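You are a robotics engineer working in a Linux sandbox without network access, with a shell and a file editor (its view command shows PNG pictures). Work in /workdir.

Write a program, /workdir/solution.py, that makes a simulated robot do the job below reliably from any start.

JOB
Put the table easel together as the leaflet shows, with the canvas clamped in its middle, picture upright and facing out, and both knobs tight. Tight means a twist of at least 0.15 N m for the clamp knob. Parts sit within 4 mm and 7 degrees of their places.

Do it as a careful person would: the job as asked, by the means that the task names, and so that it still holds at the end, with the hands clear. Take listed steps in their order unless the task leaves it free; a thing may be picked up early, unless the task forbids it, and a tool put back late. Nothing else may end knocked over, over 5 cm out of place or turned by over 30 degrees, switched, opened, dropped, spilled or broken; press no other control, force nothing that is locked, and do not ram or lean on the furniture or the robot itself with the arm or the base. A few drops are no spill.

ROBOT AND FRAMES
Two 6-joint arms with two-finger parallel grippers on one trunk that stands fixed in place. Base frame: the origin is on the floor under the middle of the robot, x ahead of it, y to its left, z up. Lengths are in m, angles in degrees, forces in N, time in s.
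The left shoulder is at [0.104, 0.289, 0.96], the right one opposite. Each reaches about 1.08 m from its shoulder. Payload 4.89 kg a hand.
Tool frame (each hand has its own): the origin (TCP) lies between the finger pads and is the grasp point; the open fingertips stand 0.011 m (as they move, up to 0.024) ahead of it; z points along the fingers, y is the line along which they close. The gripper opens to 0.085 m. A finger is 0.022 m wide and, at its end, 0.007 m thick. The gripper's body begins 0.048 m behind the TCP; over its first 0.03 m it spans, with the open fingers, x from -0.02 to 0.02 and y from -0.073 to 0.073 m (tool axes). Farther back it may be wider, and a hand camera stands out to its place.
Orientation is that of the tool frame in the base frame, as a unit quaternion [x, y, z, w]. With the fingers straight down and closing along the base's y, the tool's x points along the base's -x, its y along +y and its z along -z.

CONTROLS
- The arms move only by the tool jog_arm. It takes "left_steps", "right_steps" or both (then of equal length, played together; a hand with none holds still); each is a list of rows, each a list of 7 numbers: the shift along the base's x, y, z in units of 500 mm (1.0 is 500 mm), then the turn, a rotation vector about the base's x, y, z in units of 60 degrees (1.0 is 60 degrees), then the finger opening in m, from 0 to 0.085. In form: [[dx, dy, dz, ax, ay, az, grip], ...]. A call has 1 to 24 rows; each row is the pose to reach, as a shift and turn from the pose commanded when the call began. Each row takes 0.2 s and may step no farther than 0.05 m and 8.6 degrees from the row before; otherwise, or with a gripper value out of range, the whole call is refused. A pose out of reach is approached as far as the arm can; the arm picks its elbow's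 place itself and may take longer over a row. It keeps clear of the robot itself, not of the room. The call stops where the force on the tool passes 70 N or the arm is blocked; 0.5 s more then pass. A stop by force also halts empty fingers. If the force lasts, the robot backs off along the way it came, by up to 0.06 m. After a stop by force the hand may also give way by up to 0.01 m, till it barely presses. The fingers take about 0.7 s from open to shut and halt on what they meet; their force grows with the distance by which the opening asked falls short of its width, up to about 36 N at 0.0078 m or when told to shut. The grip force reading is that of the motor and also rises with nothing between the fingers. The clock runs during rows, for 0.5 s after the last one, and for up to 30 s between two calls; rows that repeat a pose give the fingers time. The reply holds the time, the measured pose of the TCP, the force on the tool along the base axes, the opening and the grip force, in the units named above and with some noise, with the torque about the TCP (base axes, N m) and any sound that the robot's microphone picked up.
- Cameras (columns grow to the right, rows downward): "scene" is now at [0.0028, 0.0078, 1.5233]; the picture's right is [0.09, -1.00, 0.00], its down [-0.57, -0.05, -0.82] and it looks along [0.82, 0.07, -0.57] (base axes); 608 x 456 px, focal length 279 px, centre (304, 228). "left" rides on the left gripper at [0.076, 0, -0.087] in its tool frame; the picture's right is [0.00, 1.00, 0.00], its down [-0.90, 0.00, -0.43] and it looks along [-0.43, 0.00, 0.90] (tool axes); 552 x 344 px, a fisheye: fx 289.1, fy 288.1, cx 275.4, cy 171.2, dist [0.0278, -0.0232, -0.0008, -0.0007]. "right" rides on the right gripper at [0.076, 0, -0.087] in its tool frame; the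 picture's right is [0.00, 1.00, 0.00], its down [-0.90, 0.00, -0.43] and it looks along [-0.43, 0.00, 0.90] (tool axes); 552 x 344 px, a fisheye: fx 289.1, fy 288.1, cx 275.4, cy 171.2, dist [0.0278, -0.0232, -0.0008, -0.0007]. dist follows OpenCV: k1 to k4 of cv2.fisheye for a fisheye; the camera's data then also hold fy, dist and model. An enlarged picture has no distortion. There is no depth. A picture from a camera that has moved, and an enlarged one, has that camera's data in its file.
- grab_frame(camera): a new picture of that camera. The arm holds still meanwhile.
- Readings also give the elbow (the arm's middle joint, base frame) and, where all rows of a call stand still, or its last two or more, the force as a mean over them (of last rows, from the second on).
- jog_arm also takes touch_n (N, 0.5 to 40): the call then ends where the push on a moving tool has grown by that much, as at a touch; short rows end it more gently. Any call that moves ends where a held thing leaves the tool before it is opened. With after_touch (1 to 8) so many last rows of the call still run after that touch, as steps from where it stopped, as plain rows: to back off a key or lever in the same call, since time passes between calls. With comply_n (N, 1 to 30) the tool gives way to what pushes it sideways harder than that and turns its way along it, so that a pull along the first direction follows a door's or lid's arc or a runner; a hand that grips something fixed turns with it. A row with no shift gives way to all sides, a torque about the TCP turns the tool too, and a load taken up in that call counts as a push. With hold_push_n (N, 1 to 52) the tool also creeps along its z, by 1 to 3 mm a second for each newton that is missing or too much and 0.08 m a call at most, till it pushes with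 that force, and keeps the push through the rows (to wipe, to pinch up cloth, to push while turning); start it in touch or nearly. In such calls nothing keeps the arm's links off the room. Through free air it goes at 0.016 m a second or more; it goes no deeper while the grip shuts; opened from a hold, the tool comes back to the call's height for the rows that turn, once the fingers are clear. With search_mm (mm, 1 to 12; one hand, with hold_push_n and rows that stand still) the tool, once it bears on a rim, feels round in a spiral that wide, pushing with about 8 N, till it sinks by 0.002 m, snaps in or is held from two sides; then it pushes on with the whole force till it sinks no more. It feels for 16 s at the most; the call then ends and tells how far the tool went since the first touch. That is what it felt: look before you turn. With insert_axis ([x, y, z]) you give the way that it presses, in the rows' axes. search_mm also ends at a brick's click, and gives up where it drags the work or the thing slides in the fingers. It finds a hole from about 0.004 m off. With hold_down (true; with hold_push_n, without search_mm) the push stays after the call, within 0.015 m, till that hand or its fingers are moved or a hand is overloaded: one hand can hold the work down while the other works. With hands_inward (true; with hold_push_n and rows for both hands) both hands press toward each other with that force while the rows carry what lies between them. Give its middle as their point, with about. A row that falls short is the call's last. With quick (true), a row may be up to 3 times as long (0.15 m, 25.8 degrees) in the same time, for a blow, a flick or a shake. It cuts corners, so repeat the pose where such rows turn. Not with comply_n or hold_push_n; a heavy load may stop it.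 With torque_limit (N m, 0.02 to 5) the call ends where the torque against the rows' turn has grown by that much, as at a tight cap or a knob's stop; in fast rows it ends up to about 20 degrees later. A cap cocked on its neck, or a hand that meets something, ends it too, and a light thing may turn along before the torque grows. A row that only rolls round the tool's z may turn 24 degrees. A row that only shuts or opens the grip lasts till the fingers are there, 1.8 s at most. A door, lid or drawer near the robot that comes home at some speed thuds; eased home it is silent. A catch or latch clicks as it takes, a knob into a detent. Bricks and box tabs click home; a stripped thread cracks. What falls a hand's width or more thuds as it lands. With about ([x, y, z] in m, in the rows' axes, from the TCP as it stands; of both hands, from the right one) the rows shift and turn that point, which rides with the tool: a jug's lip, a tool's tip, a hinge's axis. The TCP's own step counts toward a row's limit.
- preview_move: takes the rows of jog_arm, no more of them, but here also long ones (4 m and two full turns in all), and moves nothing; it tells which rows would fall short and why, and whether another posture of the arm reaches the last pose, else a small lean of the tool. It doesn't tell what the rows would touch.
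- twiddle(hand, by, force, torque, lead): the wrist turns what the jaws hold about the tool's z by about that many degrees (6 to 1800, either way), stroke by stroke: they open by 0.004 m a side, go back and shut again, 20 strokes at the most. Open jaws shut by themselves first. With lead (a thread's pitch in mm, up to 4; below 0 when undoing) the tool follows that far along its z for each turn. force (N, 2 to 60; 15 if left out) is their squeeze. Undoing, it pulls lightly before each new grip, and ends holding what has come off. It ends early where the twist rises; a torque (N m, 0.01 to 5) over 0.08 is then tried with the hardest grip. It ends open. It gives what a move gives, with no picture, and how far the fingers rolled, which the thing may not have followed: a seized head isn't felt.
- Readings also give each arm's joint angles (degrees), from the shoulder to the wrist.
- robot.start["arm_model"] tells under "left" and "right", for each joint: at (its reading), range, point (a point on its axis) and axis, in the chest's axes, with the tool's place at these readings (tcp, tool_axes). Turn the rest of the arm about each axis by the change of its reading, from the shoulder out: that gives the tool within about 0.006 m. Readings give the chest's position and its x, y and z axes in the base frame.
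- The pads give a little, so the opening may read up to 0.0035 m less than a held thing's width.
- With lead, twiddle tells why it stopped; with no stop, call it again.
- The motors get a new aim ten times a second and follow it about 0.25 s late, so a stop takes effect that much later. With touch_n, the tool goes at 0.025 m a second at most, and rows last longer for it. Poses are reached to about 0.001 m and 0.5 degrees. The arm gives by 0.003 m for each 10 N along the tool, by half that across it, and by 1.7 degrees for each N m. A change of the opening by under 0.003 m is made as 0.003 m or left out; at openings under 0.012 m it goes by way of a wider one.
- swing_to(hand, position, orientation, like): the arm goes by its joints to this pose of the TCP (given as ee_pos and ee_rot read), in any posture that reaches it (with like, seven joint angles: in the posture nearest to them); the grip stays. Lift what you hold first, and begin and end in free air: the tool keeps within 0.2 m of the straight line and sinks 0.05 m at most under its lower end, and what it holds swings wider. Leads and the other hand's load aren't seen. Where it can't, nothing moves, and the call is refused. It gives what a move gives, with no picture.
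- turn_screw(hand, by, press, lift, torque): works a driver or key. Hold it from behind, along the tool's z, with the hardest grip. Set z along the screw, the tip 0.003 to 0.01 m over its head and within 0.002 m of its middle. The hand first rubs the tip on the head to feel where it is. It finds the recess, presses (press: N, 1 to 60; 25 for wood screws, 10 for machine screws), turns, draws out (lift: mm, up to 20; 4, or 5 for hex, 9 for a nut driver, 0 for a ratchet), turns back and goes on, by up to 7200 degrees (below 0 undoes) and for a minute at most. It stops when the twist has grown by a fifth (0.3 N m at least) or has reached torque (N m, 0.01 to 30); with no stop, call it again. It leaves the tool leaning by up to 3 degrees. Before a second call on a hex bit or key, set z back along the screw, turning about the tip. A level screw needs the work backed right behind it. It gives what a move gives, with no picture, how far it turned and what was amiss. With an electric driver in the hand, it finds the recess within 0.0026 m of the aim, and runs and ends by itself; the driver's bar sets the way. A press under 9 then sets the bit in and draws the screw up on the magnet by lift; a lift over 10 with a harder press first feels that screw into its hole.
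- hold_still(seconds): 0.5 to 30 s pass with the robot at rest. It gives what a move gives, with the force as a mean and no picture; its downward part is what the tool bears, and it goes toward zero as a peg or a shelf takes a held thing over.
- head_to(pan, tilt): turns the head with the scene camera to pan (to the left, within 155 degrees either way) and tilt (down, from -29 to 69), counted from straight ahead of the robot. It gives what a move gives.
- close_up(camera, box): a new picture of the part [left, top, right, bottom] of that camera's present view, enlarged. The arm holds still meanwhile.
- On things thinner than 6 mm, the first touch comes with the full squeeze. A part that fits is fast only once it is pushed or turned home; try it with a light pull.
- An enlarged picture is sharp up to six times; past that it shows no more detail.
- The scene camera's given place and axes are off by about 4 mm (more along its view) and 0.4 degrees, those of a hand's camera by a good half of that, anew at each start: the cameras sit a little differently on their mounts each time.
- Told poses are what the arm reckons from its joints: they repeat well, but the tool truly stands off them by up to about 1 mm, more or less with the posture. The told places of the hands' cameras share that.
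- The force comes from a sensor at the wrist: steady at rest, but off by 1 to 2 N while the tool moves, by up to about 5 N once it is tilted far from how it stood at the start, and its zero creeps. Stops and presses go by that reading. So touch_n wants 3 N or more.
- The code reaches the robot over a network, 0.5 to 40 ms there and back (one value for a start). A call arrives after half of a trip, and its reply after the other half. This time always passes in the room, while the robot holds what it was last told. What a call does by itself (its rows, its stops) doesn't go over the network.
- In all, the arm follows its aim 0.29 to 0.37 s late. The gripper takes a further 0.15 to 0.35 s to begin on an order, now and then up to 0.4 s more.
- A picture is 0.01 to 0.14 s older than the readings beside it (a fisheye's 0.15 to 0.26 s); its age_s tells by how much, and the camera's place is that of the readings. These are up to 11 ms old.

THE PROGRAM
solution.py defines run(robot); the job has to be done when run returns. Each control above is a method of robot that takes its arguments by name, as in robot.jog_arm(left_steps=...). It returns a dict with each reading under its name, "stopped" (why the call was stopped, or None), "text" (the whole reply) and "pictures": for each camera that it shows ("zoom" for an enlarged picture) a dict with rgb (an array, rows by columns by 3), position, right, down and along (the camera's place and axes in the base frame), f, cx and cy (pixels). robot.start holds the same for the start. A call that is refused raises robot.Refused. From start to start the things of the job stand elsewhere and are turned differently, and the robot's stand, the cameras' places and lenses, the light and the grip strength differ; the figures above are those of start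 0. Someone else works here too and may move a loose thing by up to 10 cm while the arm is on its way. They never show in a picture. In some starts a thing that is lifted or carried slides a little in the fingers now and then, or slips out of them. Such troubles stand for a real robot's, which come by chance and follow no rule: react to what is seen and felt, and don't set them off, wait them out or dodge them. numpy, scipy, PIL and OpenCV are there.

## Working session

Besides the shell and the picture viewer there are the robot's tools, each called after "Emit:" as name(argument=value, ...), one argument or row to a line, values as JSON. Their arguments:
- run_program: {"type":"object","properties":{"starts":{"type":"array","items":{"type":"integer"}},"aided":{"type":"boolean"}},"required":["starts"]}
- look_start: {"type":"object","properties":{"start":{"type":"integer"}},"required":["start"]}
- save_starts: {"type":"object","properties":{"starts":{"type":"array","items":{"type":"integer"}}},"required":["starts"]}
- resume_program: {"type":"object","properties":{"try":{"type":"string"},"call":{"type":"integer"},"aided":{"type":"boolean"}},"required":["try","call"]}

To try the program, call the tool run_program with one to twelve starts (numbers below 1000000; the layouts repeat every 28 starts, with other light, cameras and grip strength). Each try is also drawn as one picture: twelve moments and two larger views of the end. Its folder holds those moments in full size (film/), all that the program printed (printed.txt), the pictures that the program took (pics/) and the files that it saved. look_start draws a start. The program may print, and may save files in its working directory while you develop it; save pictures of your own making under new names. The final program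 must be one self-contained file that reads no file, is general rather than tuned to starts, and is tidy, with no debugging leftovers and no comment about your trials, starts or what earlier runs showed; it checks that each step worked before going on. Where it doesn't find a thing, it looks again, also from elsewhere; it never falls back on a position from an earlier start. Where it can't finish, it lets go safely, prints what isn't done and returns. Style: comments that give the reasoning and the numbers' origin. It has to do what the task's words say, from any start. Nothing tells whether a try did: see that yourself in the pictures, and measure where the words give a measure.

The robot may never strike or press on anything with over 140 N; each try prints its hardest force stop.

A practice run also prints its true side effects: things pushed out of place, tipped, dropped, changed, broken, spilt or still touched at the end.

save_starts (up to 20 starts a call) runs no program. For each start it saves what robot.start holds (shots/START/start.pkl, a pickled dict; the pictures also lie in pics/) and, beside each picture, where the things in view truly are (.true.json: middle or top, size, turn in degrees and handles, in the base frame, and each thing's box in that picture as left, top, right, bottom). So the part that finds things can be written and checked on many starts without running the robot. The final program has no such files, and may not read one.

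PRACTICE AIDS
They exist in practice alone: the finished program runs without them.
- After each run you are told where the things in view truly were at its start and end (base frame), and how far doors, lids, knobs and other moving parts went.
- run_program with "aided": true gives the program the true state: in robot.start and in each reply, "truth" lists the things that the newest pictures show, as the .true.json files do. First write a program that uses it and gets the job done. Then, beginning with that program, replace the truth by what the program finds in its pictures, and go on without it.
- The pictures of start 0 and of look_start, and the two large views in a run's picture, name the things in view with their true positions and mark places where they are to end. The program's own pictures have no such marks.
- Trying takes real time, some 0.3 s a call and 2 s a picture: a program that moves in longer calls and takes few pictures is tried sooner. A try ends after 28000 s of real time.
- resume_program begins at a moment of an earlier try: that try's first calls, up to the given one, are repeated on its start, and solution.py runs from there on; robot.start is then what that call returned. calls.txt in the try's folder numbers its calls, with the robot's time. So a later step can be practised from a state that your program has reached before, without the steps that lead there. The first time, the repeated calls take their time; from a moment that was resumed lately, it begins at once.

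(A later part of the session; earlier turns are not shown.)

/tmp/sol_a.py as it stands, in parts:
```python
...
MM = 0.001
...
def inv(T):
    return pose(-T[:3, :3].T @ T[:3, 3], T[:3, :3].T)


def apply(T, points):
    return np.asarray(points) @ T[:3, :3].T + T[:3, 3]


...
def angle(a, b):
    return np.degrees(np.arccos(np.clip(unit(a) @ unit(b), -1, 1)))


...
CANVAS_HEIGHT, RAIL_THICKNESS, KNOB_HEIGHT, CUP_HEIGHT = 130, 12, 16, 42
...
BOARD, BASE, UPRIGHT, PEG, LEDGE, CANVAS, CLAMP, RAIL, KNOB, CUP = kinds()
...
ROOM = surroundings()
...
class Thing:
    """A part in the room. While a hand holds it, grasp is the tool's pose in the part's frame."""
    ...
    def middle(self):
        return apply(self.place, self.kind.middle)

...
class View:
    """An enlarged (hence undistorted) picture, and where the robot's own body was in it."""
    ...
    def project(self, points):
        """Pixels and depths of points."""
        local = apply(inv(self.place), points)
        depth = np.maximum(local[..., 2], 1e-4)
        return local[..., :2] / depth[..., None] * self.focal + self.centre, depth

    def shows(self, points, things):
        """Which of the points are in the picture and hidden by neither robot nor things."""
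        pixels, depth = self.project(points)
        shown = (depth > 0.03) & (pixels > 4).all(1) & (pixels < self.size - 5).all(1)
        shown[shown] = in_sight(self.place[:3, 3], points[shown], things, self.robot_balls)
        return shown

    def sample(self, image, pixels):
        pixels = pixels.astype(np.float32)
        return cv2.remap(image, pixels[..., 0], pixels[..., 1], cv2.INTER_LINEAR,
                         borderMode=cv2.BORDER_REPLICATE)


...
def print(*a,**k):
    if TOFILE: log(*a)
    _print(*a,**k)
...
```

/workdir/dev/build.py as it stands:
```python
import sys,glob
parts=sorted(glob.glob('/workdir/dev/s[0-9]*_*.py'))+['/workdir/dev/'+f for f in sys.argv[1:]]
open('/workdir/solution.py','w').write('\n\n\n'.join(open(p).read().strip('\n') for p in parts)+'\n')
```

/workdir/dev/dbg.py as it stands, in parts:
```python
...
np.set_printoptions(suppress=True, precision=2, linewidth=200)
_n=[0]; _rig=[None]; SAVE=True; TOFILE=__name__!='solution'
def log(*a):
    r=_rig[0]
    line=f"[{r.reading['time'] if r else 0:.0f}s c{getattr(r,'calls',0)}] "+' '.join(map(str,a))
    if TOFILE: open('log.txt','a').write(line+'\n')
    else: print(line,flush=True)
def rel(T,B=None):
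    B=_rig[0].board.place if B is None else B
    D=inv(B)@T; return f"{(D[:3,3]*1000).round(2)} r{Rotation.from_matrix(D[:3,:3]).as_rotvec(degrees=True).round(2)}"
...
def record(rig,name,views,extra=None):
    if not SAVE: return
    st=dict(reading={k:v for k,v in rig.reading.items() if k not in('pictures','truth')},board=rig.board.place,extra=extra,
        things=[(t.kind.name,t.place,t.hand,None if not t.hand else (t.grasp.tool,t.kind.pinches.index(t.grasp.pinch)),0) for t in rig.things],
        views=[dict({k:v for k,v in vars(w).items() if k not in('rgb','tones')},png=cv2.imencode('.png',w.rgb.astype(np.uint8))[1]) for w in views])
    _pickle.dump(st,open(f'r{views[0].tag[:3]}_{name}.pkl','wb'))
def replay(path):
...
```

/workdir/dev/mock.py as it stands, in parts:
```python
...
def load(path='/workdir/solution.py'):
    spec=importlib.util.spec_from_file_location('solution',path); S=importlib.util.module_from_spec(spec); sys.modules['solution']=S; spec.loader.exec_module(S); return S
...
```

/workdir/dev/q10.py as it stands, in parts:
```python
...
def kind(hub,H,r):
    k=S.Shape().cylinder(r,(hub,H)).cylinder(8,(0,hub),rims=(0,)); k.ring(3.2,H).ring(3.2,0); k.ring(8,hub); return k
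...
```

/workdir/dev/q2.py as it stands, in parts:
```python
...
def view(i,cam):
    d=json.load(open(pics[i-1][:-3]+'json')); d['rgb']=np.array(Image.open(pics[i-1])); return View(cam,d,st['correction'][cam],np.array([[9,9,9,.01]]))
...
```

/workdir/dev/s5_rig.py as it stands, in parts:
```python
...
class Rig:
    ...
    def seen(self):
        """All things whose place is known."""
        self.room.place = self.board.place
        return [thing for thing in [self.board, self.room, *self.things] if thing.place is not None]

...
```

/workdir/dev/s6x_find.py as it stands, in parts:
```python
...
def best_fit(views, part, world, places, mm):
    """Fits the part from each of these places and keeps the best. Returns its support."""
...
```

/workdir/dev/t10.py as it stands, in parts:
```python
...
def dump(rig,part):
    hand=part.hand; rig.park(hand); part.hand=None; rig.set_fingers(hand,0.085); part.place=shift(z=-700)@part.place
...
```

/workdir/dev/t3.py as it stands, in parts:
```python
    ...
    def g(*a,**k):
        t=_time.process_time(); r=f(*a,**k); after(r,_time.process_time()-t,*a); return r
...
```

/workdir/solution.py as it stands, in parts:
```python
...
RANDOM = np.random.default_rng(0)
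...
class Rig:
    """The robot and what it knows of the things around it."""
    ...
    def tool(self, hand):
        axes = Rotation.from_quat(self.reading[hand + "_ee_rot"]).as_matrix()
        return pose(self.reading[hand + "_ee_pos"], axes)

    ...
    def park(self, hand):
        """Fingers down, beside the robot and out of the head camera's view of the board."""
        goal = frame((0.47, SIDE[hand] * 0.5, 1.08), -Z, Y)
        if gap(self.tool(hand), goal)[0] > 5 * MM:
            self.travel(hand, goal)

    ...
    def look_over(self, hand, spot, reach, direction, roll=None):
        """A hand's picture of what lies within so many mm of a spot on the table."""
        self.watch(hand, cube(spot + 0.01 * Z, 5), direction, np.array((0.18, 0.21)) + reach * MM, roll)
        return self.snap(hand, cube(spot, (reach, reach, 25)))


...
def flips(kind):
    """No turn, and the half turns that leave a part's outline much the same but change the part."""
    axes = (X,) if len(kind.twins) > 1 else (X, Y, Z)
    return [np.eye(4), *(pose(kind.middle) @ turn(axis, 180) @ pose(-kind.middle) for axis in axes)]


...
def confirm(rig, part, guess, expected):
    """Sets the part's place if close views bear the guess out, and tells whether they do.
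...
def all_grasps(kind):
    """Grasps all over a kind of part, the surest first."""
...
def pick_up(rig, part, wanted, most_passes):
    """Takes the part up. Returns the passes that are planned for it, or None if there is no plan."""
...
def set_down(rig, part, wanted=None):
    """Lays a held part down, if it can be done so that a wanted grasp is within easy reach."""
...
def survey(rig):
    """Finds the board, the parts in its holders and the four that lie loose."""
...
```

View /workdir/pics/ends.png

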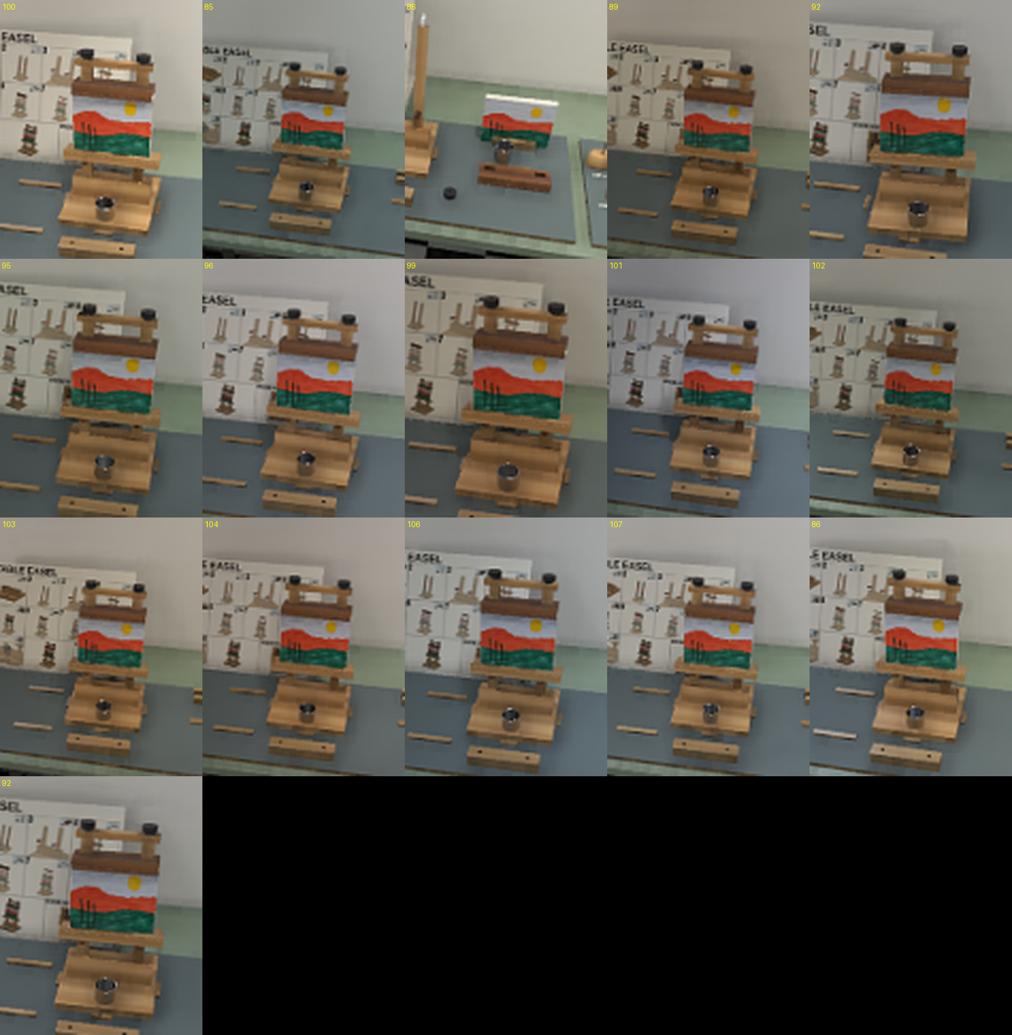

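```bash
cd /workdir; ls runs/*/r*_cup.pkl | wc -l; ls runs/*/r*_cup.pkl | cut -d/ -f2 | uniq -c | tr '\n' ' '; python3 - <<'E'
import json
L=json.load(open('/workdir/dev/layouts.json'))
for k,v in L.items(): print(k,v['board'],[l[1:] for l in v['loose'] if 'cup' in l[0]])
E
cat shots/27/*/*scene*.true.json | head -c 600; ls runs/035_start1035/pics | head -40 | tr '\n' ' '
```

```text
126
      1 017_start0       1 017_start1       1 017_start15       1 021_start56       4 021_start58       1 021_start59       4 021_start60       1 021_start65       3 021_start68       2 026_start58       1 027_start11       1 027_start13       1 027_start17       1 027_start19       1 027_start21       1 027_start26       1 027_start27       1 027_start3       1 027_start5       1 027_start6       1 028_start0       1 028_start13       1 028_start15       1 028_start19       1 028_start24       1 028_start26       2 028_start27       1 028_start3       1 028_start5       1 028_start6       1 028_start7       1 028_start8       1 029_start0       1 029_start13       1 029_start15       1 029_start3       1 029_start6       1 029_start7       3 030_start0       3 030_start13       3 030_start14       3 030_start21       3 030_start26       3 030_start3       5 030_start6       3 030_start7       3 031_start100       3 031_start85       1 031_start86       3 031_start89       4 031_start92       4 031_start95       5 031_start96       3 031_start99       2 033_start92       3 034_start101       3 034_start102       3 034_start103       3 034_start104       3 034_start106       3 034_start107       3 034_start86       3 034_start92 0 [0.785, 0.201] [[[0.737, 0.008, 0.763], -155.0, 0]]
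1 [0.835, 0.151] []
2 [0.785, 0.201] [[[0.835, -0.055, 0.763], -163.0, 0]]
3 [0.835, 0.151] [[[0.696, -0.083, 0.763], -81.0, 0]]
4 [0.835, 0.201] [[[0.705, -0.188, 0.763], -34.0, 0]]
5 [0.785, 0.151] [[[0.769, -0.234, 0.763], 58.0, 0]]
6 [0.835, 0.101] [[[0.789, -0.056, 0.763], 94.0, 0]]
7 [0.885, 0.151] [[[0.77, -0.099, 0.763], 38.0, 0]]
8 [0.835, 0.101] [[[0.765, -0.201, 0.763], -134.0, 0]]
9 [0.785, 0.101] [[[0.784, -0.273, 0.763], 111.0, 0]]
10 [0.835, 0.101] [[[0.776, -0.147, 0.763], 6.0, 0]]
11 [0.785, 0.101] [[[0.657, -0.294, 0.763], -20.0, 0]]
12 [0.885, 0.151] [[[0.787, -0.227, 0.763], -116.0, 0]]
13 [0.885, 0.201] [[[0.73, -0.145, 0.763], -161.0, 0]]
14 [0.785, 0.151] [[[0.993, -0.025, 0.75], -84.0, 90]]
15 [0.785, 0.151] [[[0.661, -0.228, 0.763], 127.0, 0]]
16 [0.835, 0.201] [[[0.693, -0.094, 0.763], 16.0, 0]]
17 [0.785, 0.101] [[[0.728, -0.236, 0.763], 19.0, 0]]
18 [0.885, 0.101] [[[0.769, -0.291, 0.763], 63.0, 0]]
19 [0.835, 0.101] [[[0.712, -0.294, 0.763], 69.0, 0]]
20 [0.835, 0.101] [[[0.724, -0.077, 0.763], 25.0, 0]]
21 [0.785, 0.101] [[[0.647, -0.234, 0.763], 10.0, 0]]
22 [0.835, 0.151] [[[0.728, -0.235, 0.763], -45.0, 0]]
23 [0.785, 0.101] [[[0.849, -0.087, 0.763], -178.0, 0]]
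24 [0.785, 0.101] [[[0.844, -0.269, 0.763], 116.0, 0]]
25 [0.785, 0.101] [[[0.965, -0.162, 0.756], -35.0, 22]]
26 [0.835, 0.201] [[[0.771, -0.105, 0.763], -132.0, 0]]
27 [0.835, 0.101] []
{"time_s": 0.0, "things": [{"name": "easel upright", "centre": [0.835, 0.306, 0.757], "size": [0.022, 0.014, 0.3], "yaw": -90.0, "tilt": 90, "foot_top_z": [0.75, 0.764], "box": [232, 206, 251, 256]}, {"name": "ledge peg", "centre": [0.715, 0.151, 0.768], "size": [0.014, 0.014, 0.04], "yaw": -90.0, "tilt": 0, "foot_top_z": [0.748, 0.788]}, {"name": "easel upright", "centre": [0.835, 0.246, 0.757], "size": [0.022, 0.014, 0.3], "yaw": -90.0, "tilt": 90, "foot_top_z": [0.75, 0.764], "box": [249, 204, 269, 257]}, {"name": "ledge peg", "centre": [0.715, 0.051, 0.768], "size": [0.014, 0.014, 0.04], "000_left.json 000_left.png 000_right.json 000_right.png 000_scene.json 000_scene.png 003_scene.json 003_scene.png 004_zoom.json 004_zoom.png 006_zoom.json 006_zoom.png 009_zoom.json 009_zoom.png 012_zoom.json 012_zoom.png 014_zoom.json 014_zoom.png 018_zoom.json 018_zoom.png 021_zoom.json 021_zoom.png 024_zoom.json 024_zoom.png 028_zoom.json 028_zoom.png 032_zoom.json 032_zoom.png 036_zoom.json 036_zoom.png 037_zoom.json 037_zoom.png 038_zoom.json 038_zoom.png 041_zoom.json 041_zoom.png 043_zoom.json 043_zoom.png 050_zoom.json 050_zoom.png 
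```

```bash
cd /workdir/dev; cat g1.py | head -20; cat > /tmp/cups.py <<'E'
import glob,sys,pickle
src=''.join(open(p).read()+'\n' for p in sorted(glob.glob('/workdir/dev/s[0-9]*_*.py'))+['/workdir/dev/dbg.py'])
__name__='solution'; exec(src); SAVE=False
out=[]
for f in sorted(glob.glob('/workdir/runs/*/r*_cup.pkl')):
    try: rig,views,idx=replay(f)
    except Exception as e: print(f,'bad',e); continue
    cup=next((t for t in rig.things if t.kind is CUP),None)
    if cup is None or cup.place is None: print(f,'none'); continue
    views=[v for v in views if v.camera!='scene' or len(views)==3]
    if cup.hand: sh=best_fit(views,cup,rig.seen(),[cup.place],2)
    else: sh=best_fit(views,cup,rig.seen(),[cup.place],2)
    out.append((f,cup.place,[(v.camera,v.place,v.focal,v.centre,v.rgb.astype(np.uint8),v.robot_balls) for v in views],[(t.kind.name,t.place) for t in rig.seen()],cup.hand))
    print(f[14:],len(views),round(sh,2),cup.middle().round(3),cup.place[:3,2].round(2),cup.hand)
pickle.dump(out,open('/tmp/cups.pkl','wb'))
E
time PYTHONPATH=.:$PYTHONPATH python3 /tmp/cups.py 2>&1 | awk '{print}' | grep -vE "\[ ?-?0\. +-?0\. +1\. *\]|\[ ?-?0\.0?[0-3]? +-?0\.0?[0-3]? +1\. *\]" | head -60
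```

```text
"""planner-only test of taking up the loose parts"""
from mock import *
S=load(); S.SAVE=False; LG=S.log; S.log=lambda *a:None
L=pickle.load(open('layouts.pkl','rb')); K={k.name:k for k in (S.CLAMP,S.KNOB,S.CUP)}
SPARE={'clamp':S.shift(-30,-230,7),'knob':S.shift(140,-170),'cup':S.shift(-120,-380)}
def stage(k,i,loose=None,board=None):
    """rig with part i of layout k due"""
    m,rig,_=setup(S,k); stub(S,m); rig.searching=False
    for hand in S.SIDE: rig.glide(hand, S.frame((0.47, S.SIDE[hand] * 0.5, 1.08), -S.Z, S.Y), 42)
    B=L[k]['board'] if board is None else board; rig.board.place=B; rig.things=[S.Thing(kd,B@at) for kd,at in S.PRESENTED]; rig.easel=rig.things[:1]
    loose=[S.Thing(K[n],T) for n,T in (L[k]['loose'] if loose is None else loose)]; part=loose[i]; loose=[part]+[t for t in loose if t is not part]
    for n,c in(('clamp',1),('cup',1),('knob',2)):
        rig.things+=([t for t in loose if t.kind is K[n]]+[S.Thing(K[n]) for _ in range(2)])[:c]
    u=S.usable; S.usable=lambda *a:{'left':[S.Grasp(S.CANVAS.pinches[0],np.eye(4))]}
    for seat in S.seats(rig):
        if seat.part is part: break
        seat.part.place=seat.place(); seat.part.seat=seat; rig.easel.append(seat.part)
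    S.usable=u; S._cur[0]=seat
    return m,rig,seat
def trial(rig,seat):
027_start27/r016_cup.pkl 2 0.77 [ 1.05 -0.23  0.75] [ 1.   -0.03  0.01] None
028_start27/r016_cup.pkl 2 0.78 [ 1.05 -0.23  0.75] [-1.    0.03  0.  ] None
028_start27/r023_cup.pkl 1 0.75 [ 1.05 -0.23  0.75] [-1.    0.03  0.01] None
030_start13/r156_cup.pkl 3 0.74 [0.86 0.2  0.8 ] [-0.04  0.    1.  ] left
030_start14/r016_cup.pkl 2 0.63 [ 0.99 -0.03  0.75] [-0.99 -0.11 -0.01] None
030_start14/r144_cup.pkl 1 0.71 [ 0.99 -0.03  0.75] [-0.99 -0.11  0.01] None
/workdir/runs/030_start6/r018_cup.pkl none
real	1m27.127s
user	2m13.473s
sys	0m1.516s
```

```bash
cd /workdir/dev; cat ../runs/035_start1035/pics/935_zoom.json; cat > /tmp/c2.py <<'E'
import pickle,numpy as np,cv2
from PIL import Image,ImageDraw
D=pickle.load(open('/tmp/cups.pkl','rb'))
tiles=[]
for f,P,views,world,hand in D:
    if not any(k in f for k in ('start27','start14','034_start10','031_start85','start25')): continue
    for cam,V,foc,c,rgb,_ in views:
        if cam=='scene': continue
        m=np.linalg.inv(V)@P@[0,0,.021,1]; u=m[:2]/m[2]*foc+c; r=.04/m[2]*foc
        im=Image.fromarray(rgb).crop((int(u[0]-r),int(u[1]-r),int(u[0]+r),int(u[1]+r))).resize((150,150),Image.LANCZOS)
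        ImageDraw.Draw(im).text((2,2),f[14:].replace('start','')[:-8],fill=(255,255,0)); tiles.append(im)
W=Image.new('RGB',(1500,150*((len(tiles)+9)//10)))
for k,t in enumerate(tiles): W.paste(t,(k%10*150,k//10*150))
W.save('/workdir/pics/m1.png'); print(len(tiles))
E
python3 /tmp/c2.py
```

```text
{"position": [0.9233, -0.2199, 0.8493], "right": [0.0299, 0.9942, -0.1031], "down": [0.4967, 0.0747, 0.8647], "along": [0.8674, -0.0771, -0.4915], "f": 876.9, "cx": 242.7, "cy": 426.8, "age_s": 0.225}45
```

View /workdir/pics/m1.png

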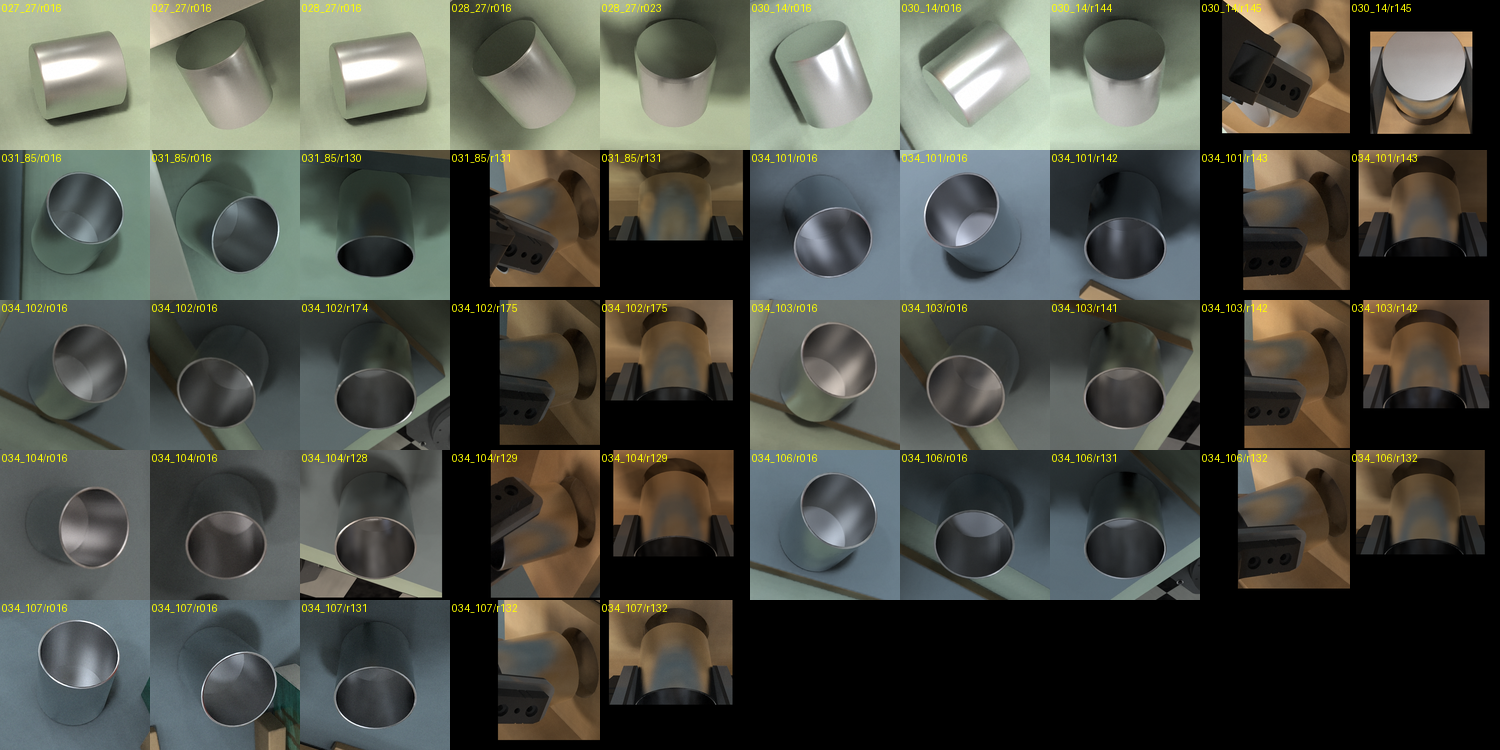

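```bash
cd /workdir/dev; cat > /tmp/c3.py <<'E'
import glob,sys,pickle
src=''.join(open(p).read()+'\n' for p in sorted(glob.glob('/workdir/dev/s[0-9]*_*.py')))
exec(src)
K={k.name:k for k in(BASE,UPRIGHT,PEG,LEDGE,CANVAS,CLAMP,RAIL,KNOB,CUP,BOARD,ROOM)}
def mk(d):
    cam,V,foc,c,rgb,balls=d
    return View(cam,dict(rgb=rgb,position=V[:3,3],right=V[:3,0],down=V[:3,1],along=V[:3,2],f=foc,cx=c[0]+.5,cy=c[1]+.5),np.eye(4),balls)
def stats(view,P,world):
    eye=apply(inv(P),view.place[:3,3]); z=CUP_HEIGHT*MM if eye[2]>0.021 else 0
    off=angle(eye-z*Z,Z if z else -Z)
    a=np.radians(np.arange(0,360,7.5)); r=np.arange(0,23.1,0.25)
    pts=apply(P,np.stack([np.outer(np.cos(a),r)*MM,np.outer(np.sin(a),r)*MM,np.full((48,len(r)),z+(1 if z else -1)*1e-5)],-1))
    ok=view.shows(pts[:,76],world)&view.shows(pts[:,60],world)
    if off>80 or ok.sum()<12: return None
    px=view.project(pts[ok])[0]; T=view.sample(view.tones,px); L=T.mean(-1)
    i=np.arange(73,83)
    ridge=np.minimum(L[:,i]-L[:,i-6],L[:,i]-L[:,i+6]).max(1)
    step=np.linalg.norm(T[:,77]-T[:,70],axis=1)
    inner=L[:,:66]; A=np.column_stack([np.ones(inner.size),px[:,:66].reshape(-1,2)-px.mean((0,1))])
    res=inner.ravel()-A@np.linalg.lstsq(A,inner.ravel(),rcond=None)[0]
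    ring=L[:,64]; 
    return off,view.focal*MM/np.linalg.norm(eye),ok.sum(),np.median(ridge),np.percentile(ridge,30),np.median(step),np.percentile(step,30),res.std(),view.grain
rows=[]
for f,P,views,world,hand in pickle.load(open('/tmp/cups.pkl','rb')):
    closed=any(k in f for k in('start27','start14'))
    W=[Thing(K[n],p) for n,p in world]
    for d in views:
        s=stats(mk(d),P,W)
        if s: rows.append((closed,f[14:],d[0],*s))
np.set_printoptions(suppress=True,precision=2,linewidth=200)
for r in rows:
    if r[0]: print(r[1],r[2],np.array(r[3:]))
for cams in (('left','right'),('scene',)):
  O=[r for r in rows if not r[0] and r[2] in cams]; A=np.array([r[3:] for r in O]); print(len(A)); print(np.percentile(A,[0,2,10,50,90,100],axis=0))
O=[r for r in rows if not r[0] and r[2]!='scene']
for r in sorted(O,key=lambda r:r[6])[:8]: print(r[1],r[2],np.array(r[3:]))
E
time PYTHONPATH=.:$PYTHONPATH python3 /tmp/c3.py
```

```text
027_start27/r016_cup.pkl right [59.56  4.36 40.    0.04 -0.04  2.27  1.81  0.17  0.07]
028_start27/r016_cup.pkl right [61.75  3.73 48.    0.11 -0.01  1.65  1.24  0.17  0.07]
028_start27/r023_cup.pkl right [43.85  4.85 48.    0.02 -0.05  3.46  2.6   0.34  0.07]
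030_start14/r016_cup.pkl right [66.8   4.04 48.    0.01 -0.02  0.22  0.12  0.12  0.07]
030_start14/r144_cup.pkl right [42.29  4.43 48.    0.01 -0.15  3.76  2.58  0.26  0.08]
030_start14/r145_cup.pkl left [71.19  6.16 14.    0.17  0.06  2.06  1.75  1.77  0.1 ]
030_start14/r145_cup.pkl right [21.61  8.59 37.    0.04 -0.02  5.44  2.31  0.07  0.09]
174
[[11.39  3.52 13.   -0.22 -0.37  0.06  0.05  0.08  0.04]
 [30.31  3.54 13.    0.03 -0.14  0.31  0.19  0.28  0.04]
 [31.36  3.62 17.    0.16  0.04  2.37  1.56  0.48  0.05]
 [33.2   4.12 48.    1.33  0.78  5.1   3.21  0.77  0.07]
 [61.12  7.32 48.    2.29  1.53  7.73  5.29  1.05  0.1 ]
 [72.75  8.71 48.    3.02  2.38 10.    7.38  1.84  0.14]]
12
[[47.03  1.23 13.    0.22  0.08  1.85  1.19  0.18  0.07]
 [47.19  1.23 13.44  0.23  0.08  2.03  1.27  0.21  0.07]
 [47.77  1.26 15.2   0.25  0.1   2.66  1.6   0.33  0.07]
 [49.6   1.5  18.5   0.47  0.18  3.6   2.6   0.52  0.08]
 [50.61  1.72 36.5   1.06  0.54  4.12  3.3   0.76  0.09]
 [50.73  1.72 38.    1.27  0.68  5.05  3.5   0.8   0.16]]
030_start7/r138_cup.pkl left [61.96  7.53 13.   -0.22 -0.36  0.28  0.2   0.47  0.09]
030_start0/r154_cup.pkl left [62.61  7.34 13.   -0.09 -0.33  0.27  0.18  0.51  0.07]
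031_start100/r132_cup.pkl left [61.68  7.39 13.   -0.04 -0.37  0.3   0.21  0.5   0.09]
030_start6/r016_cup.pkl right [34.82  3.84 48.    0.02  0.    0.06  0.05  0.08  0.06]
034_start102/r175_cup.pkl right [60.92  7.27 13.    0.03  0.01  2.06  1.73  0.7   0.07]
031_start92/r168_cup.pkl right [61.69  7.35 15.    0.06  0.02  1.73  0.86  0.65  0.07]
031_start96/r164_cup.pkl left [61.38  7.42 13.    0.07 -0.13  0.46  0.18  0.33  0.08]
030_start26/r131_cup.pkl left [61.08  7.08 13.    0.07  0.01  2.54  2.06  0.27  0.07]
real	0m10.490s
user	0m8.818s
sys	0m1.711s
```

```bash
cd /workdir/dev; cat > t12.py <<'E'
def run(robot):
    rig=Rig(robot); survey(rig)
    cup=next(t for t in rig.things if t.kind is CUP)
    def shoot(tag,hand,direction):
        with contextlib.suppress(Short):
            v=rig.look_over(hand,cup.middle(),40,direction)
            best_fit([v],cup,rig.seen(),[cup.place],1.5); record(rig,tag,[v],tag)
    for k in range(3):
        try:
            hand='right'
            gs=[g for g in all_grasps(CUP) if abs(g.pinch.width-0.04)<1e-4 and (g.tool[2,2]<-0.5 and g.tool[2,2]>-0.85)]
            if k: gs=[g for g in all_grasps(CUP) if abs(g.pinch.width-0.04)<1e-4]
            pick_up(rig,cup,{'left':[],'right':gs},1)
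            hand=cup.hand
            rp=resting_places
            def lying(rig,part,most):
                ps=[p for p in rp(rig,part,400) if abs(p[2,2])<0.03]
                return ps[RANDOM.integers(len(ps)):][:1]
            globals()['resting_places']=lying
            set_down(rig,cup); globals()['resting_places']=rp
            want=cup.place[:3,2].copy()
            rig.park(hand)
            ok=confirm(rig,cup,cup.place,True); log('laid',ok,rel(cup.place),want)
            if cup.place[:3,2]@want<0: cup.place=cup.place@flips(CUP)[1]
            for end in (1,-1):
                for down in (0.6,1,1.7):
                    shoot('end','right',-end*cup.place[:3,2]-down*Z)
            rig.park('right')
        except Setback as s: log('SETBACK',s); break
E
python3 build.py dbg.py t3.py t12.py; python3 -c "import ast;ast.parse(open('/workdir/solution.py').read())"; cd ..; python3 - <<'E'
from PIL import Image
import glob
fs=sorted(glob.glob('/workdir/runs/035_start1010/pics/*_zoom.png'),key=lambda f:int(f.split('/')[-1].split('_')[0]))
print([f.split('/')[-1][:-9] for f in fs][-75:])
E
grep -n "" runs/035_start1010/calls.txt | sed -n '560,566p' | cut -c1-200
```

```text
['732', '733', '736', '738', '742', '744', '747', '750', '752', '755', '758', '760', '763', '767', '769', '772', '775', '777', '780', '783', '785', '788', '790', '792', '793', '795', '798', '800', '802', '803', '805', '807', '809', '811', '812', '814', '816', '818', '820', '821', '823', '827', '833', '835', '836', '838', '842', '845', '848', '849', '852', '855', '859', '873', '875', '880', '892', '893', '894', '928', '976', '1053', '1054', '1055', '1056', '1074', '1075', '1076', '1086', '1098', '1099', '1100', '1108', '1109', '1110']
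560:560 1266.0 s jog_arm
561:561 1267.6 s jog_arm
562:562 1271.6 s jog_arm
563:563 1272.9 s jog_arm
564:564 1276.9 s jog_arm
565:565 1278.1 s jog_arm
566:566 1282.2 s jog_arm
```

Emit:
run_program(
  starts=[3,5,9,16,20],
  aided=true,
)

```text
start 3: the program ran to its end; ended at 417 s after 168 calls; force stops 0; side effects: none; picture: runs/036_start3/film.png
truly, at the start (base frame, m): easel upright middle [0.835, 0.356, 0.757], turned -90.0 degrees; ledge peg middle [0.715, 0.201, 0.768], turned -90.0 degrees; easel upright middle [0.835, 0.296, 0.757], turned -90.0 degrees; ledge peg middle [0.715, 0.101, 0.768], turned -90.0 degrees; easel ledge middle [0.805, 0.427, 0.753], turned 0.0 degrees; painted canvas middle [0.945, -0.129, 0.807], turned -90.0 degrees; canvas clamp middle [0.755, -0.19, 0.75], turned -178.0 degrees; easel top rail middle [0.805, 0.516, 0.748], turned 0.0 degrees; rinsing cup middle [0.696, -0.083, 0.763], turned -81.0 degrees; clamp knob middle [0.782, -0.129, 0.75], turned 76.0 degrees; manikin hand middle [0.805, -0.334, 0.764], turned -90.0 degrees; manikin waist middle [0.723, -0.429, 0.751], turned -90.0 degrees; easel parts board middle [0.835, 0.151, 0.75], turned -90.0 degrees; manikin forearm middle [0.805, -0.399, 0.77], turned -90.0 degrees; easel base middle [0.872, 0.151, 0.776], turned -90.0 degrees
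truly, at the end (base frame, m): easel upright middle [0.835, 0.356, 0.757], turned -90.0 degrees; ledge peg middle [0.715, 0.201, 0.768], turned -90.0 degrees; easel upright middle [0.835, 0.296, 0.757], turned -90.0 degrees; ledge peg middle [0.715, 0.101, 0.768], turned -90.0 degrees; easel ledge middle [0.805, 0.427, 0.753], turned 0.0 degrees; painted canvas middle [0.945, -0.129, 0.807], turned -90.0 degrees; canvas clamp middle [0.755, -0.19, 0.75], turned -178.0 degrees; easel top rail middle [0.805, 0.516, 0.748], turned 0.0 degrees; rinsing cup middle [0.799, -0.04, 0.762], turned -85.0 degrees; clamp knob middle [0.782, -0.129, 0.75], turned 76.0 degrees; manikin waist middle [0.723, -0.429, 0.751], turned -90.0 degrees

start 5: the program crashed; ended at 211 s after 69 calls; force stops 0; side effects: ea cup is still touched; picture: runs/036_start5/film.png
truly, at the start (base frame, m): easel upright middle [0.785, 0.356, 0.757], turned -90.0 degrees; ledge peg middle [0.665, 0.201, 0.768], turned -90.0 degrees; easel upright middle [0.785, 0.296, 0.757], turned -90.0 degrees; ledge peg middle [0.665, 0.101, 0.768], turned -90.0 degrees; easel ledge middle [0.755, 0.427, 0.753], turned 0.0 degrees; painted canvas middle [0.895, -0.129, 0.807], turned -90.0 degrees; easel top rail middle [0.755, 0.516, 0.748], turned 0.0 degrees; rinsing cup middle [0.769, -0.234, 0.763], turned 58.0 degrees; clamp knob middle [0.799, -0.052, 0.75], turned -15.0 degrees; clamp knob middle [0.631, -0.068, 0.75], turned 165.0 degrees; manikin hand middle [0.755, -0.334, 0.764], turned -90.0 degrees; manikin forearm middle [0.755, -0.399, 0.77], turned -90.0 degrees; manikin waist middle [0.673, -0.429, 0.751], turned -90.0 degrees; manikin hips middle [0.855, -0.324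, 0.777], turned -90.0 degrees; manikin upper arm middle [0.755, -0.464, 0.776], turned -90.0 degrees; manikin thigh middle [0.855, -0.401, 0.788], turned -90.0 degrees
truly, at the end (base frame, m): easel upright middle [0.785, 0.356, 0.757], turned -90.0 degrees; easel upright middle [0.785, 0.296, 0.757], turned -90.0 degrees; ledge peg middle [0.665, 0.101, 0.768], turned -90.0 degrees; easel ledge middle [0.755, 0.427, 0.753], turned 0.0 degrees; painted canvas middle [0.895, -0.129, 0.807], turned -90.0 degrees; canvas clamp middle [0.968, -0.123, 0.745], turned 79.0 degrees; easel top rail middle [0.755, 0.516, 0.748], turned 0.0 degrees; rinsing cup middle [0.769, -0.235, 0.798], turned 58.0 degrees; clamp knob middle [0.799, -0.052, 0.75], turned -15.0 degrees; clamp knob middle [0.631, -0.068, 0.75], turned 165.0 degrees; manikin hand middle [0.755, -0.334, 0.764], turned -90.0 degrees; manikin hips middle [0.855, -0.324, 0.777], turned -90.0 degrees; manikin forearm middle [0.755, -0.399, 0.77], turned -90.0 degrees; manikin thigh middle [0.855, -0.401, 0.788], turned -90.0 degrees; manikin waist middle [0.673, -0.429, 0.751], turned -90.0 degrees; manikin upper arm middle [0.755, -0.464, 0.776], turned -90.0 degrees
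Traceback (most recent call last):
  File "solution.py", line 2634, in run
    set_down(rig,cup); globals()['resting_places']=rp
    ~~~~~~~~^^^^^^^^^
  File "solution.py", line 1843, in set_down
    hand, places = part.hand, resting_places(rig, part, 15)
                              ~~~~~~~~~~~~~~^^^^^^^^^^^^^^^
  File "solution.py", line 2632, in lying
    return ps[RANDOM.integers(len(ps)):][:1]
              ~~~~~~~~~~~~~~~^^^^^^^^^
  File "numpy/random/_generator.pyx", line 677, in numpy.random._generator.Generator.integers
  File "numpy/random/_bounded_integers.pyx", line 1334, in numpy.random._bounded_integers._rand_int64
ValueError: high <= 0

start 9: the program crashed; ended at 173 s after 57 calls; force stops 0; side effects: ea cup is still touched; picture: runs/036_start9/film.png
truly, at the start (base frame, m): easel upright middle [0.785, 0.306, 0.757], turned -90.0 degrees; ledge peg middle [0.665, 0.151, 0.768], turned -90.0 degrees; easel upright middle [0.785, 0.246, 0.757], turned -90.0 degrees; ledge peg middle [0.665, 0.051, 0.768], turned -90.0 degrees; easel ledge middle [0.755, 0.377, 0.753], turned 0.0 degrees; painted canvas middle [0.895, -0.179, 0.807], turned -90.0 degrees; canvas clamp middle [0.808, -0.141, 0.753], turned 104.0 degrees; easel top rail middle [0.755, 0.466, 0.748], turned 0.0 degrees; rinsing cup middle [0.784, -0.273, 0.763], turned 111.0 degrees; clamp knob middle [0.719, -0.057, 0.75], turned 7.0 degrees; clamp knob middle [0.722, -0.291, 0.75], turned 156.0 degrees; easel base middle [0.822, 0.101, 0.776], turned -90.0 degrees; easel parts board middle [0.785, 0.101, 0.75], turned -90.0 degrees; manikin hand middle [0.755, -0.384, 0.764], turned -90.0 degrees; manikin forearm middle [0.755, -0.449, 0.77], turned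 -90.0 degrees; manikin waist middle [0.673, -0.479, 0.751], turned -90.0 degrees
truly, at the end (base frame, m): easel upright middle [0.785, 0.306, 0.757], turned -90.0 degrees; ledge peg middle [0.665, 0.151, 0.768], turned -90.0 degrees; easel upright middle [0.785, 0.246, 0.757], turned -90.0 degrees; ledge peg middle [0.665, 0.051, 0.768], turned -90.0 degrees; easel ledge middle [0.755, 0.377, 0.753], turned 0.0 degrees; painted canvas middle [0.895, -0.179, 0.807], turned -90.0 degrees; canvas clamp middle [0.808, -0.141, 0.753], turned 104.0 degrees; easel top rail middle [0.755, 0.466, 0.748], turned 0.0 degrees; rinsing cup middle [0.785, -0.274, 0.798], turned 111.0 degrees; clamp knob middle [0.719, -0.057, 0.75], turned 7.0 degrees; clamp knob middle [0.722, -0.291, 0.75], turned 156.0 degrees; manikin hand middle [0.755, -0.384, 0.764], turned -90.0 degrees; manikin hips middle [0.855, -0.374, 0.777], turned -90.0 degrees; manikin forearm middle [0.755, -0.449, 0.77], turned -90.0 degrees; manikin thigh middle [0.855, -0.451, 0.788], turned -90.0 degrees; manikin waist middle [0.673, -0.479, 0.751], turned -90.0 degrees
Traceback (most recent call last):
  File "solution.py", line 2634, in run
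    set_down(rig,cup); globals()['resting_places']=rp
    ~~~~~~~~^^^^^^^^^
  File "solution.py", line 1843, in set_down
    hand, places = part.hand, resting_places(rig, part, 15)
                              ~~~~~~~~~~~~~~^^^^^^^^^^^^^^^
  File "solution.py", line 2632, in lying
    return ps[RANDOM.integers(len(ps)):][:1]
              ~~~~~~~~~~~~~~~^^^^^^^^^
  File "numpy/random/_generator.pyx", line 677, in numpy.random._generator.Generator.integers
  File "numpy/random/_bounded_integers.pyx", line 1334, in numpy.random._bounded_integers._rand_int64
ValueError: high <= 0

start 16: the program ran to its end; ended at 168 s after 59 calls; force stops 0; side effects: none; picture: runs/036_start16/film.png
truly, at the start (base frame, m): easel upright middle [0.835, 0.406, 0.757], turned -90.0 degrees; ledge peg middle [0.715, 0.251, 0.768], turned -90.0 degrees; easel upright middle [0.835, 0.346, 0.757], turned -90.0 degrees; ledge peg middle [0.715, 0.151, 0.768], turned -90.0 degrees; easel ledge middle [0.805, 0.477, 0.753], turned 0.0 degrees; painted canvas middle [0.945, -0.079, 0.807], turned -90.0 degrees; canvas clamp middle [0.775, -0.028, 0.75], turned -94.0 degrees; easel top rail middle [0.805, 0.566, 0.748], turned 0.0 degrees; rinsing cup middle [0.693, -0.094, 0.763], turned 16.0 degrees; clamp knob middle [0.951, 0.051, 0.75], turned 34.0 degrees; clamp knob middle [0.823, -0.188, 0.75], turned -102.0 degrees; easel parts board middle [0.835, 0.201, 0.75], turned -90.0 degrees; easel base middle [0.872, 0.201, 0.776], turned -90.0 degrees; manikin hand middle [0.805, -0.284, 0.764], turned -90.0 degrees
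truly, at the end (base frame, m): easel upright middle [0.835, 0.406, 0.757], turned -90.0 degrees; ledge peg middle [0.715, 0.251, 0.768], turned -90.0 degrees; easel upright middle [0.835, 0.346, 0.757], turned -90.0 degrees; ledge peg middle [0.715, 0.151, 0.768], turned -90.0 degrees; easel ledge middle [0.805, 0.477, 0.753], turned 0.0 degrees; painted canvas middle [0.945, -0.079, 0.807], turned -90.0 degrees; canvas clamp middle [0.775, -0.028, 0.75], turned -94.0 degrees; easel top rail middle [0.805, 0.566, 0.748], turned 0.0 degrees; rinsing cup middle [0.708, -0.157, 0.763], turned 32.0 degrees; clamp knob middle [0.951, 0.051, 0.75], turned 34.0 degrees; clamp knob middle [0.823, -0.188, 0.75], turned -102.0 degrees; manikin hand middle [0.805, -0.284, 0.764], turned -90.0 degrees; manikin forearm middle [0.805, -0.349, 0.77], turned -90.0 degrees; manikin hips middle [0.905, -0.274, 0.777], turned -90.0 degrees; manikin waist middle [0.723, -0.379, 0.751], turned -90.0 degrees; manikin thigh middle [0.905, -0.351, 0.788], turned -90.0 degrees

start 20: the program ran to its end; ended at 358 s after 148 calls; force stops 0; side effects: none; picture: runs/036_start20/film.png
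truly, at the start (base frame, m): easel upright middle [0.835, 0.306, 0.757], turned -90.0 degrees; ledge peg middle [0.715, 0.151, 0.768], turned -90.0 degrees; easel upright middle [0.835, 0.246, 0.757], turned -90.0 degrees; ledge peg middle [0.715, 0.051, 0.768], turned -90.0 degrees; easel ledge middle [0.805, 0.377, 0.753], turned 0.0 degrees; painted canvas middle [0.945, -0.179, 0.807], turned -90.0 degrees; canvas clamp middle [0.836, -0.169, 0.753], turned -90.0 degrees; easel top rail middle [0.805, 0.466, 0.748], turned 0.0 degrees; rinsing cup middle [0.724, -0.077, 0.763], turned 25.0 degrees; clamp knob middle [0.752, -0.151, 0.75], turned -123.0 degrees; clamp knob middle [0.661, -0.268, 0.743], turned 88.0 degrees; easel parts board middle [0.835, 0.101, 0.75], turned -90.0 degrees; easel base middle [0.872, 0.101, 0.776], turned -90.0 degrees; manikin hand middle [0.805, -0.384, 0.764], turned -90.0 degrees; manikin waist middle [0.723, -0.479, 0.751], turned -90.0 degrees; manikin forearm middle [0.805, -0.449, 0.77], turned -90.0 degrees
truly, at the end (base frame, m): easel upright middle [0.835, 0.306, 0.757], turned -90.0 degrees; ledge peg middle [0.715, 0.151, 0.768], turned -90.0 degrees; easel upright middle [0.835, 0.246, 0.757], turned -90.0 degrees; ledge peg middle [0.715, 0.051, 0.768], turned -90.0 degrees; easel ledge middle [0.805, 0.377, 0.753], turned 0.0 degrees; painted canvas middle [0.945, -0.179, 0.807], turned -90.0 degrees; canvas clamp middle [0.836, -0.169, 0.753], turned -90.0 degrees; easel top rail middle [0.805, 0.466, 0.748], turned 0.0 degrees; rinsing cup middle [0.733, -0.01, 0.762], turned -122.0 degrees; clamp knob middle [0.724, -0.204, 0.75], turned -108.0 degrees; clamp knob middle [0.661, -0.268, 0.743], turned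 88.0 degrees; manikin waist middle [0.723, -0.479, 0.751], turned -90.0 degrees
```

```bash
cd /workdir/dev; for s in 3 16 20; do grep -E "laid|SETB|STOP|NOTE" ../runs/036_start$s/log.txt | cut -c1-200; done; cat > /tmp/c4.py <<'E'
import glob,sys,pickle
exec(open('/tmp/c3.py').read().split('rows=[]')[0])
exec(open('/workdir/dev/dbg.py').read()); SAVE=False
from PIL import Image,ImageDraw
tiles=[]
for f in sorted(glob.glob('/workdir/runs/036*/r*_cup.pkl')):
    rig,views,idx=replay(f); cup=next(t for t in rig.things if t.kind is CUP)
    if abs(cup.place[2,2])>0.5: continue
    best_fit(views,cup,rig.seen(),[cup.place],1.5)
    for v in views:
        s=stats(v,cup.place,rig.seen())
        u,d=v.project(cup.middle()); r=.04/d*v.focal
        im=Image.fromarray(v.rgb.astype(np.uint8)).crop((int(u[0]-r),int(u[1]-r),int(u[0]+r),int(u[1]+r))).resize((150,150),Image.LANCZOS)
        ImageDraw.Draw(im).text((2,2),'-' if not s else f"{s[0]:.0f}d n{s[2]} r{s[3]:.2f} {s[4]:.2f}\ni{s[7]:.2f}",fill=(255,255,0)); tiles.append(im)
W=Image.new('RGB',(1500,150*((len(tiles)+9)//10)))
for k,t in enumerate(tiles): W.paste(t,(k%10*150,k//10*150))
W.save('/workdir/pics/m1.png'); print(len(tiles))
E
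PYTHONPATH=.:$PYTHONPATH python3 /tmp/c4.py
```

```text
[214s c77] STOP jog_arm stopped in row 15 (right hand): the force on the tool changed by as much as was asked; the commanded pose now lies on the row's line, as far along as the tool g
[240s c87] laid True [ -77.32 -209.49   19.23] r[-88.86  11.05   2.72] [0.1  0.99 0.02]
[288s c110] STOP jog_arm stopped in row 16 (right hand): the force on the tool changed by as much as was asked; the commanded pose now lies on the row's line, as far along as the tool g
[311s c117] laid True [  40.16 -169.29   20.41] r[-84.07 -39.56  44.2 ] [-0.8   0.6   0.03]
[365s c144] STOP jog_arm stopped in row 14 (right hand): the force on the tool changed by as much as was asked; the commanded pose now lies on the row's line, as far along as the tool g
[388s c152] laid True [ -57.26 -192.11   20.03] r[-71.5   65.82 -66.24] [1.   0.07 0.  ]
[168s c59] SETBACK the cup isn't where it was
[171s c62] STOP jog_arm stopped in row 14 (right hand): the force on the tool changed by as much as was asked; the commanded pose now lies on the row's line, as far along as the tool g
[190s c69] laid True [-126.09 -323.23   21.46] r[-36.61  99.15 -90.65] [ 0.76 -0.65  0.01]
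[240s c93] STOP jog_arm stopped in row 15 (right hand): the force on the tool changed by as much as was asked; the commanded pose now lies on the row's line, as far along as the tool g
[261s c101] laid True [-147.74 -213.24   20.21] r[-75.76  52.93 -44.6 ] [ 0.89  0.45 -0.01]
[308s c126] STOP jog_arm stopped in row 15 (right hand): the force on the tool changed by as much as was asked; the commanded pose now lies on the row's line, as far along as the tool g
[330s c133] laid True [-119.96  -99.76   19.54] r[-50.31  91.14 -93.1 ] [ 0.85 -0.53 -0.  ]
52
```

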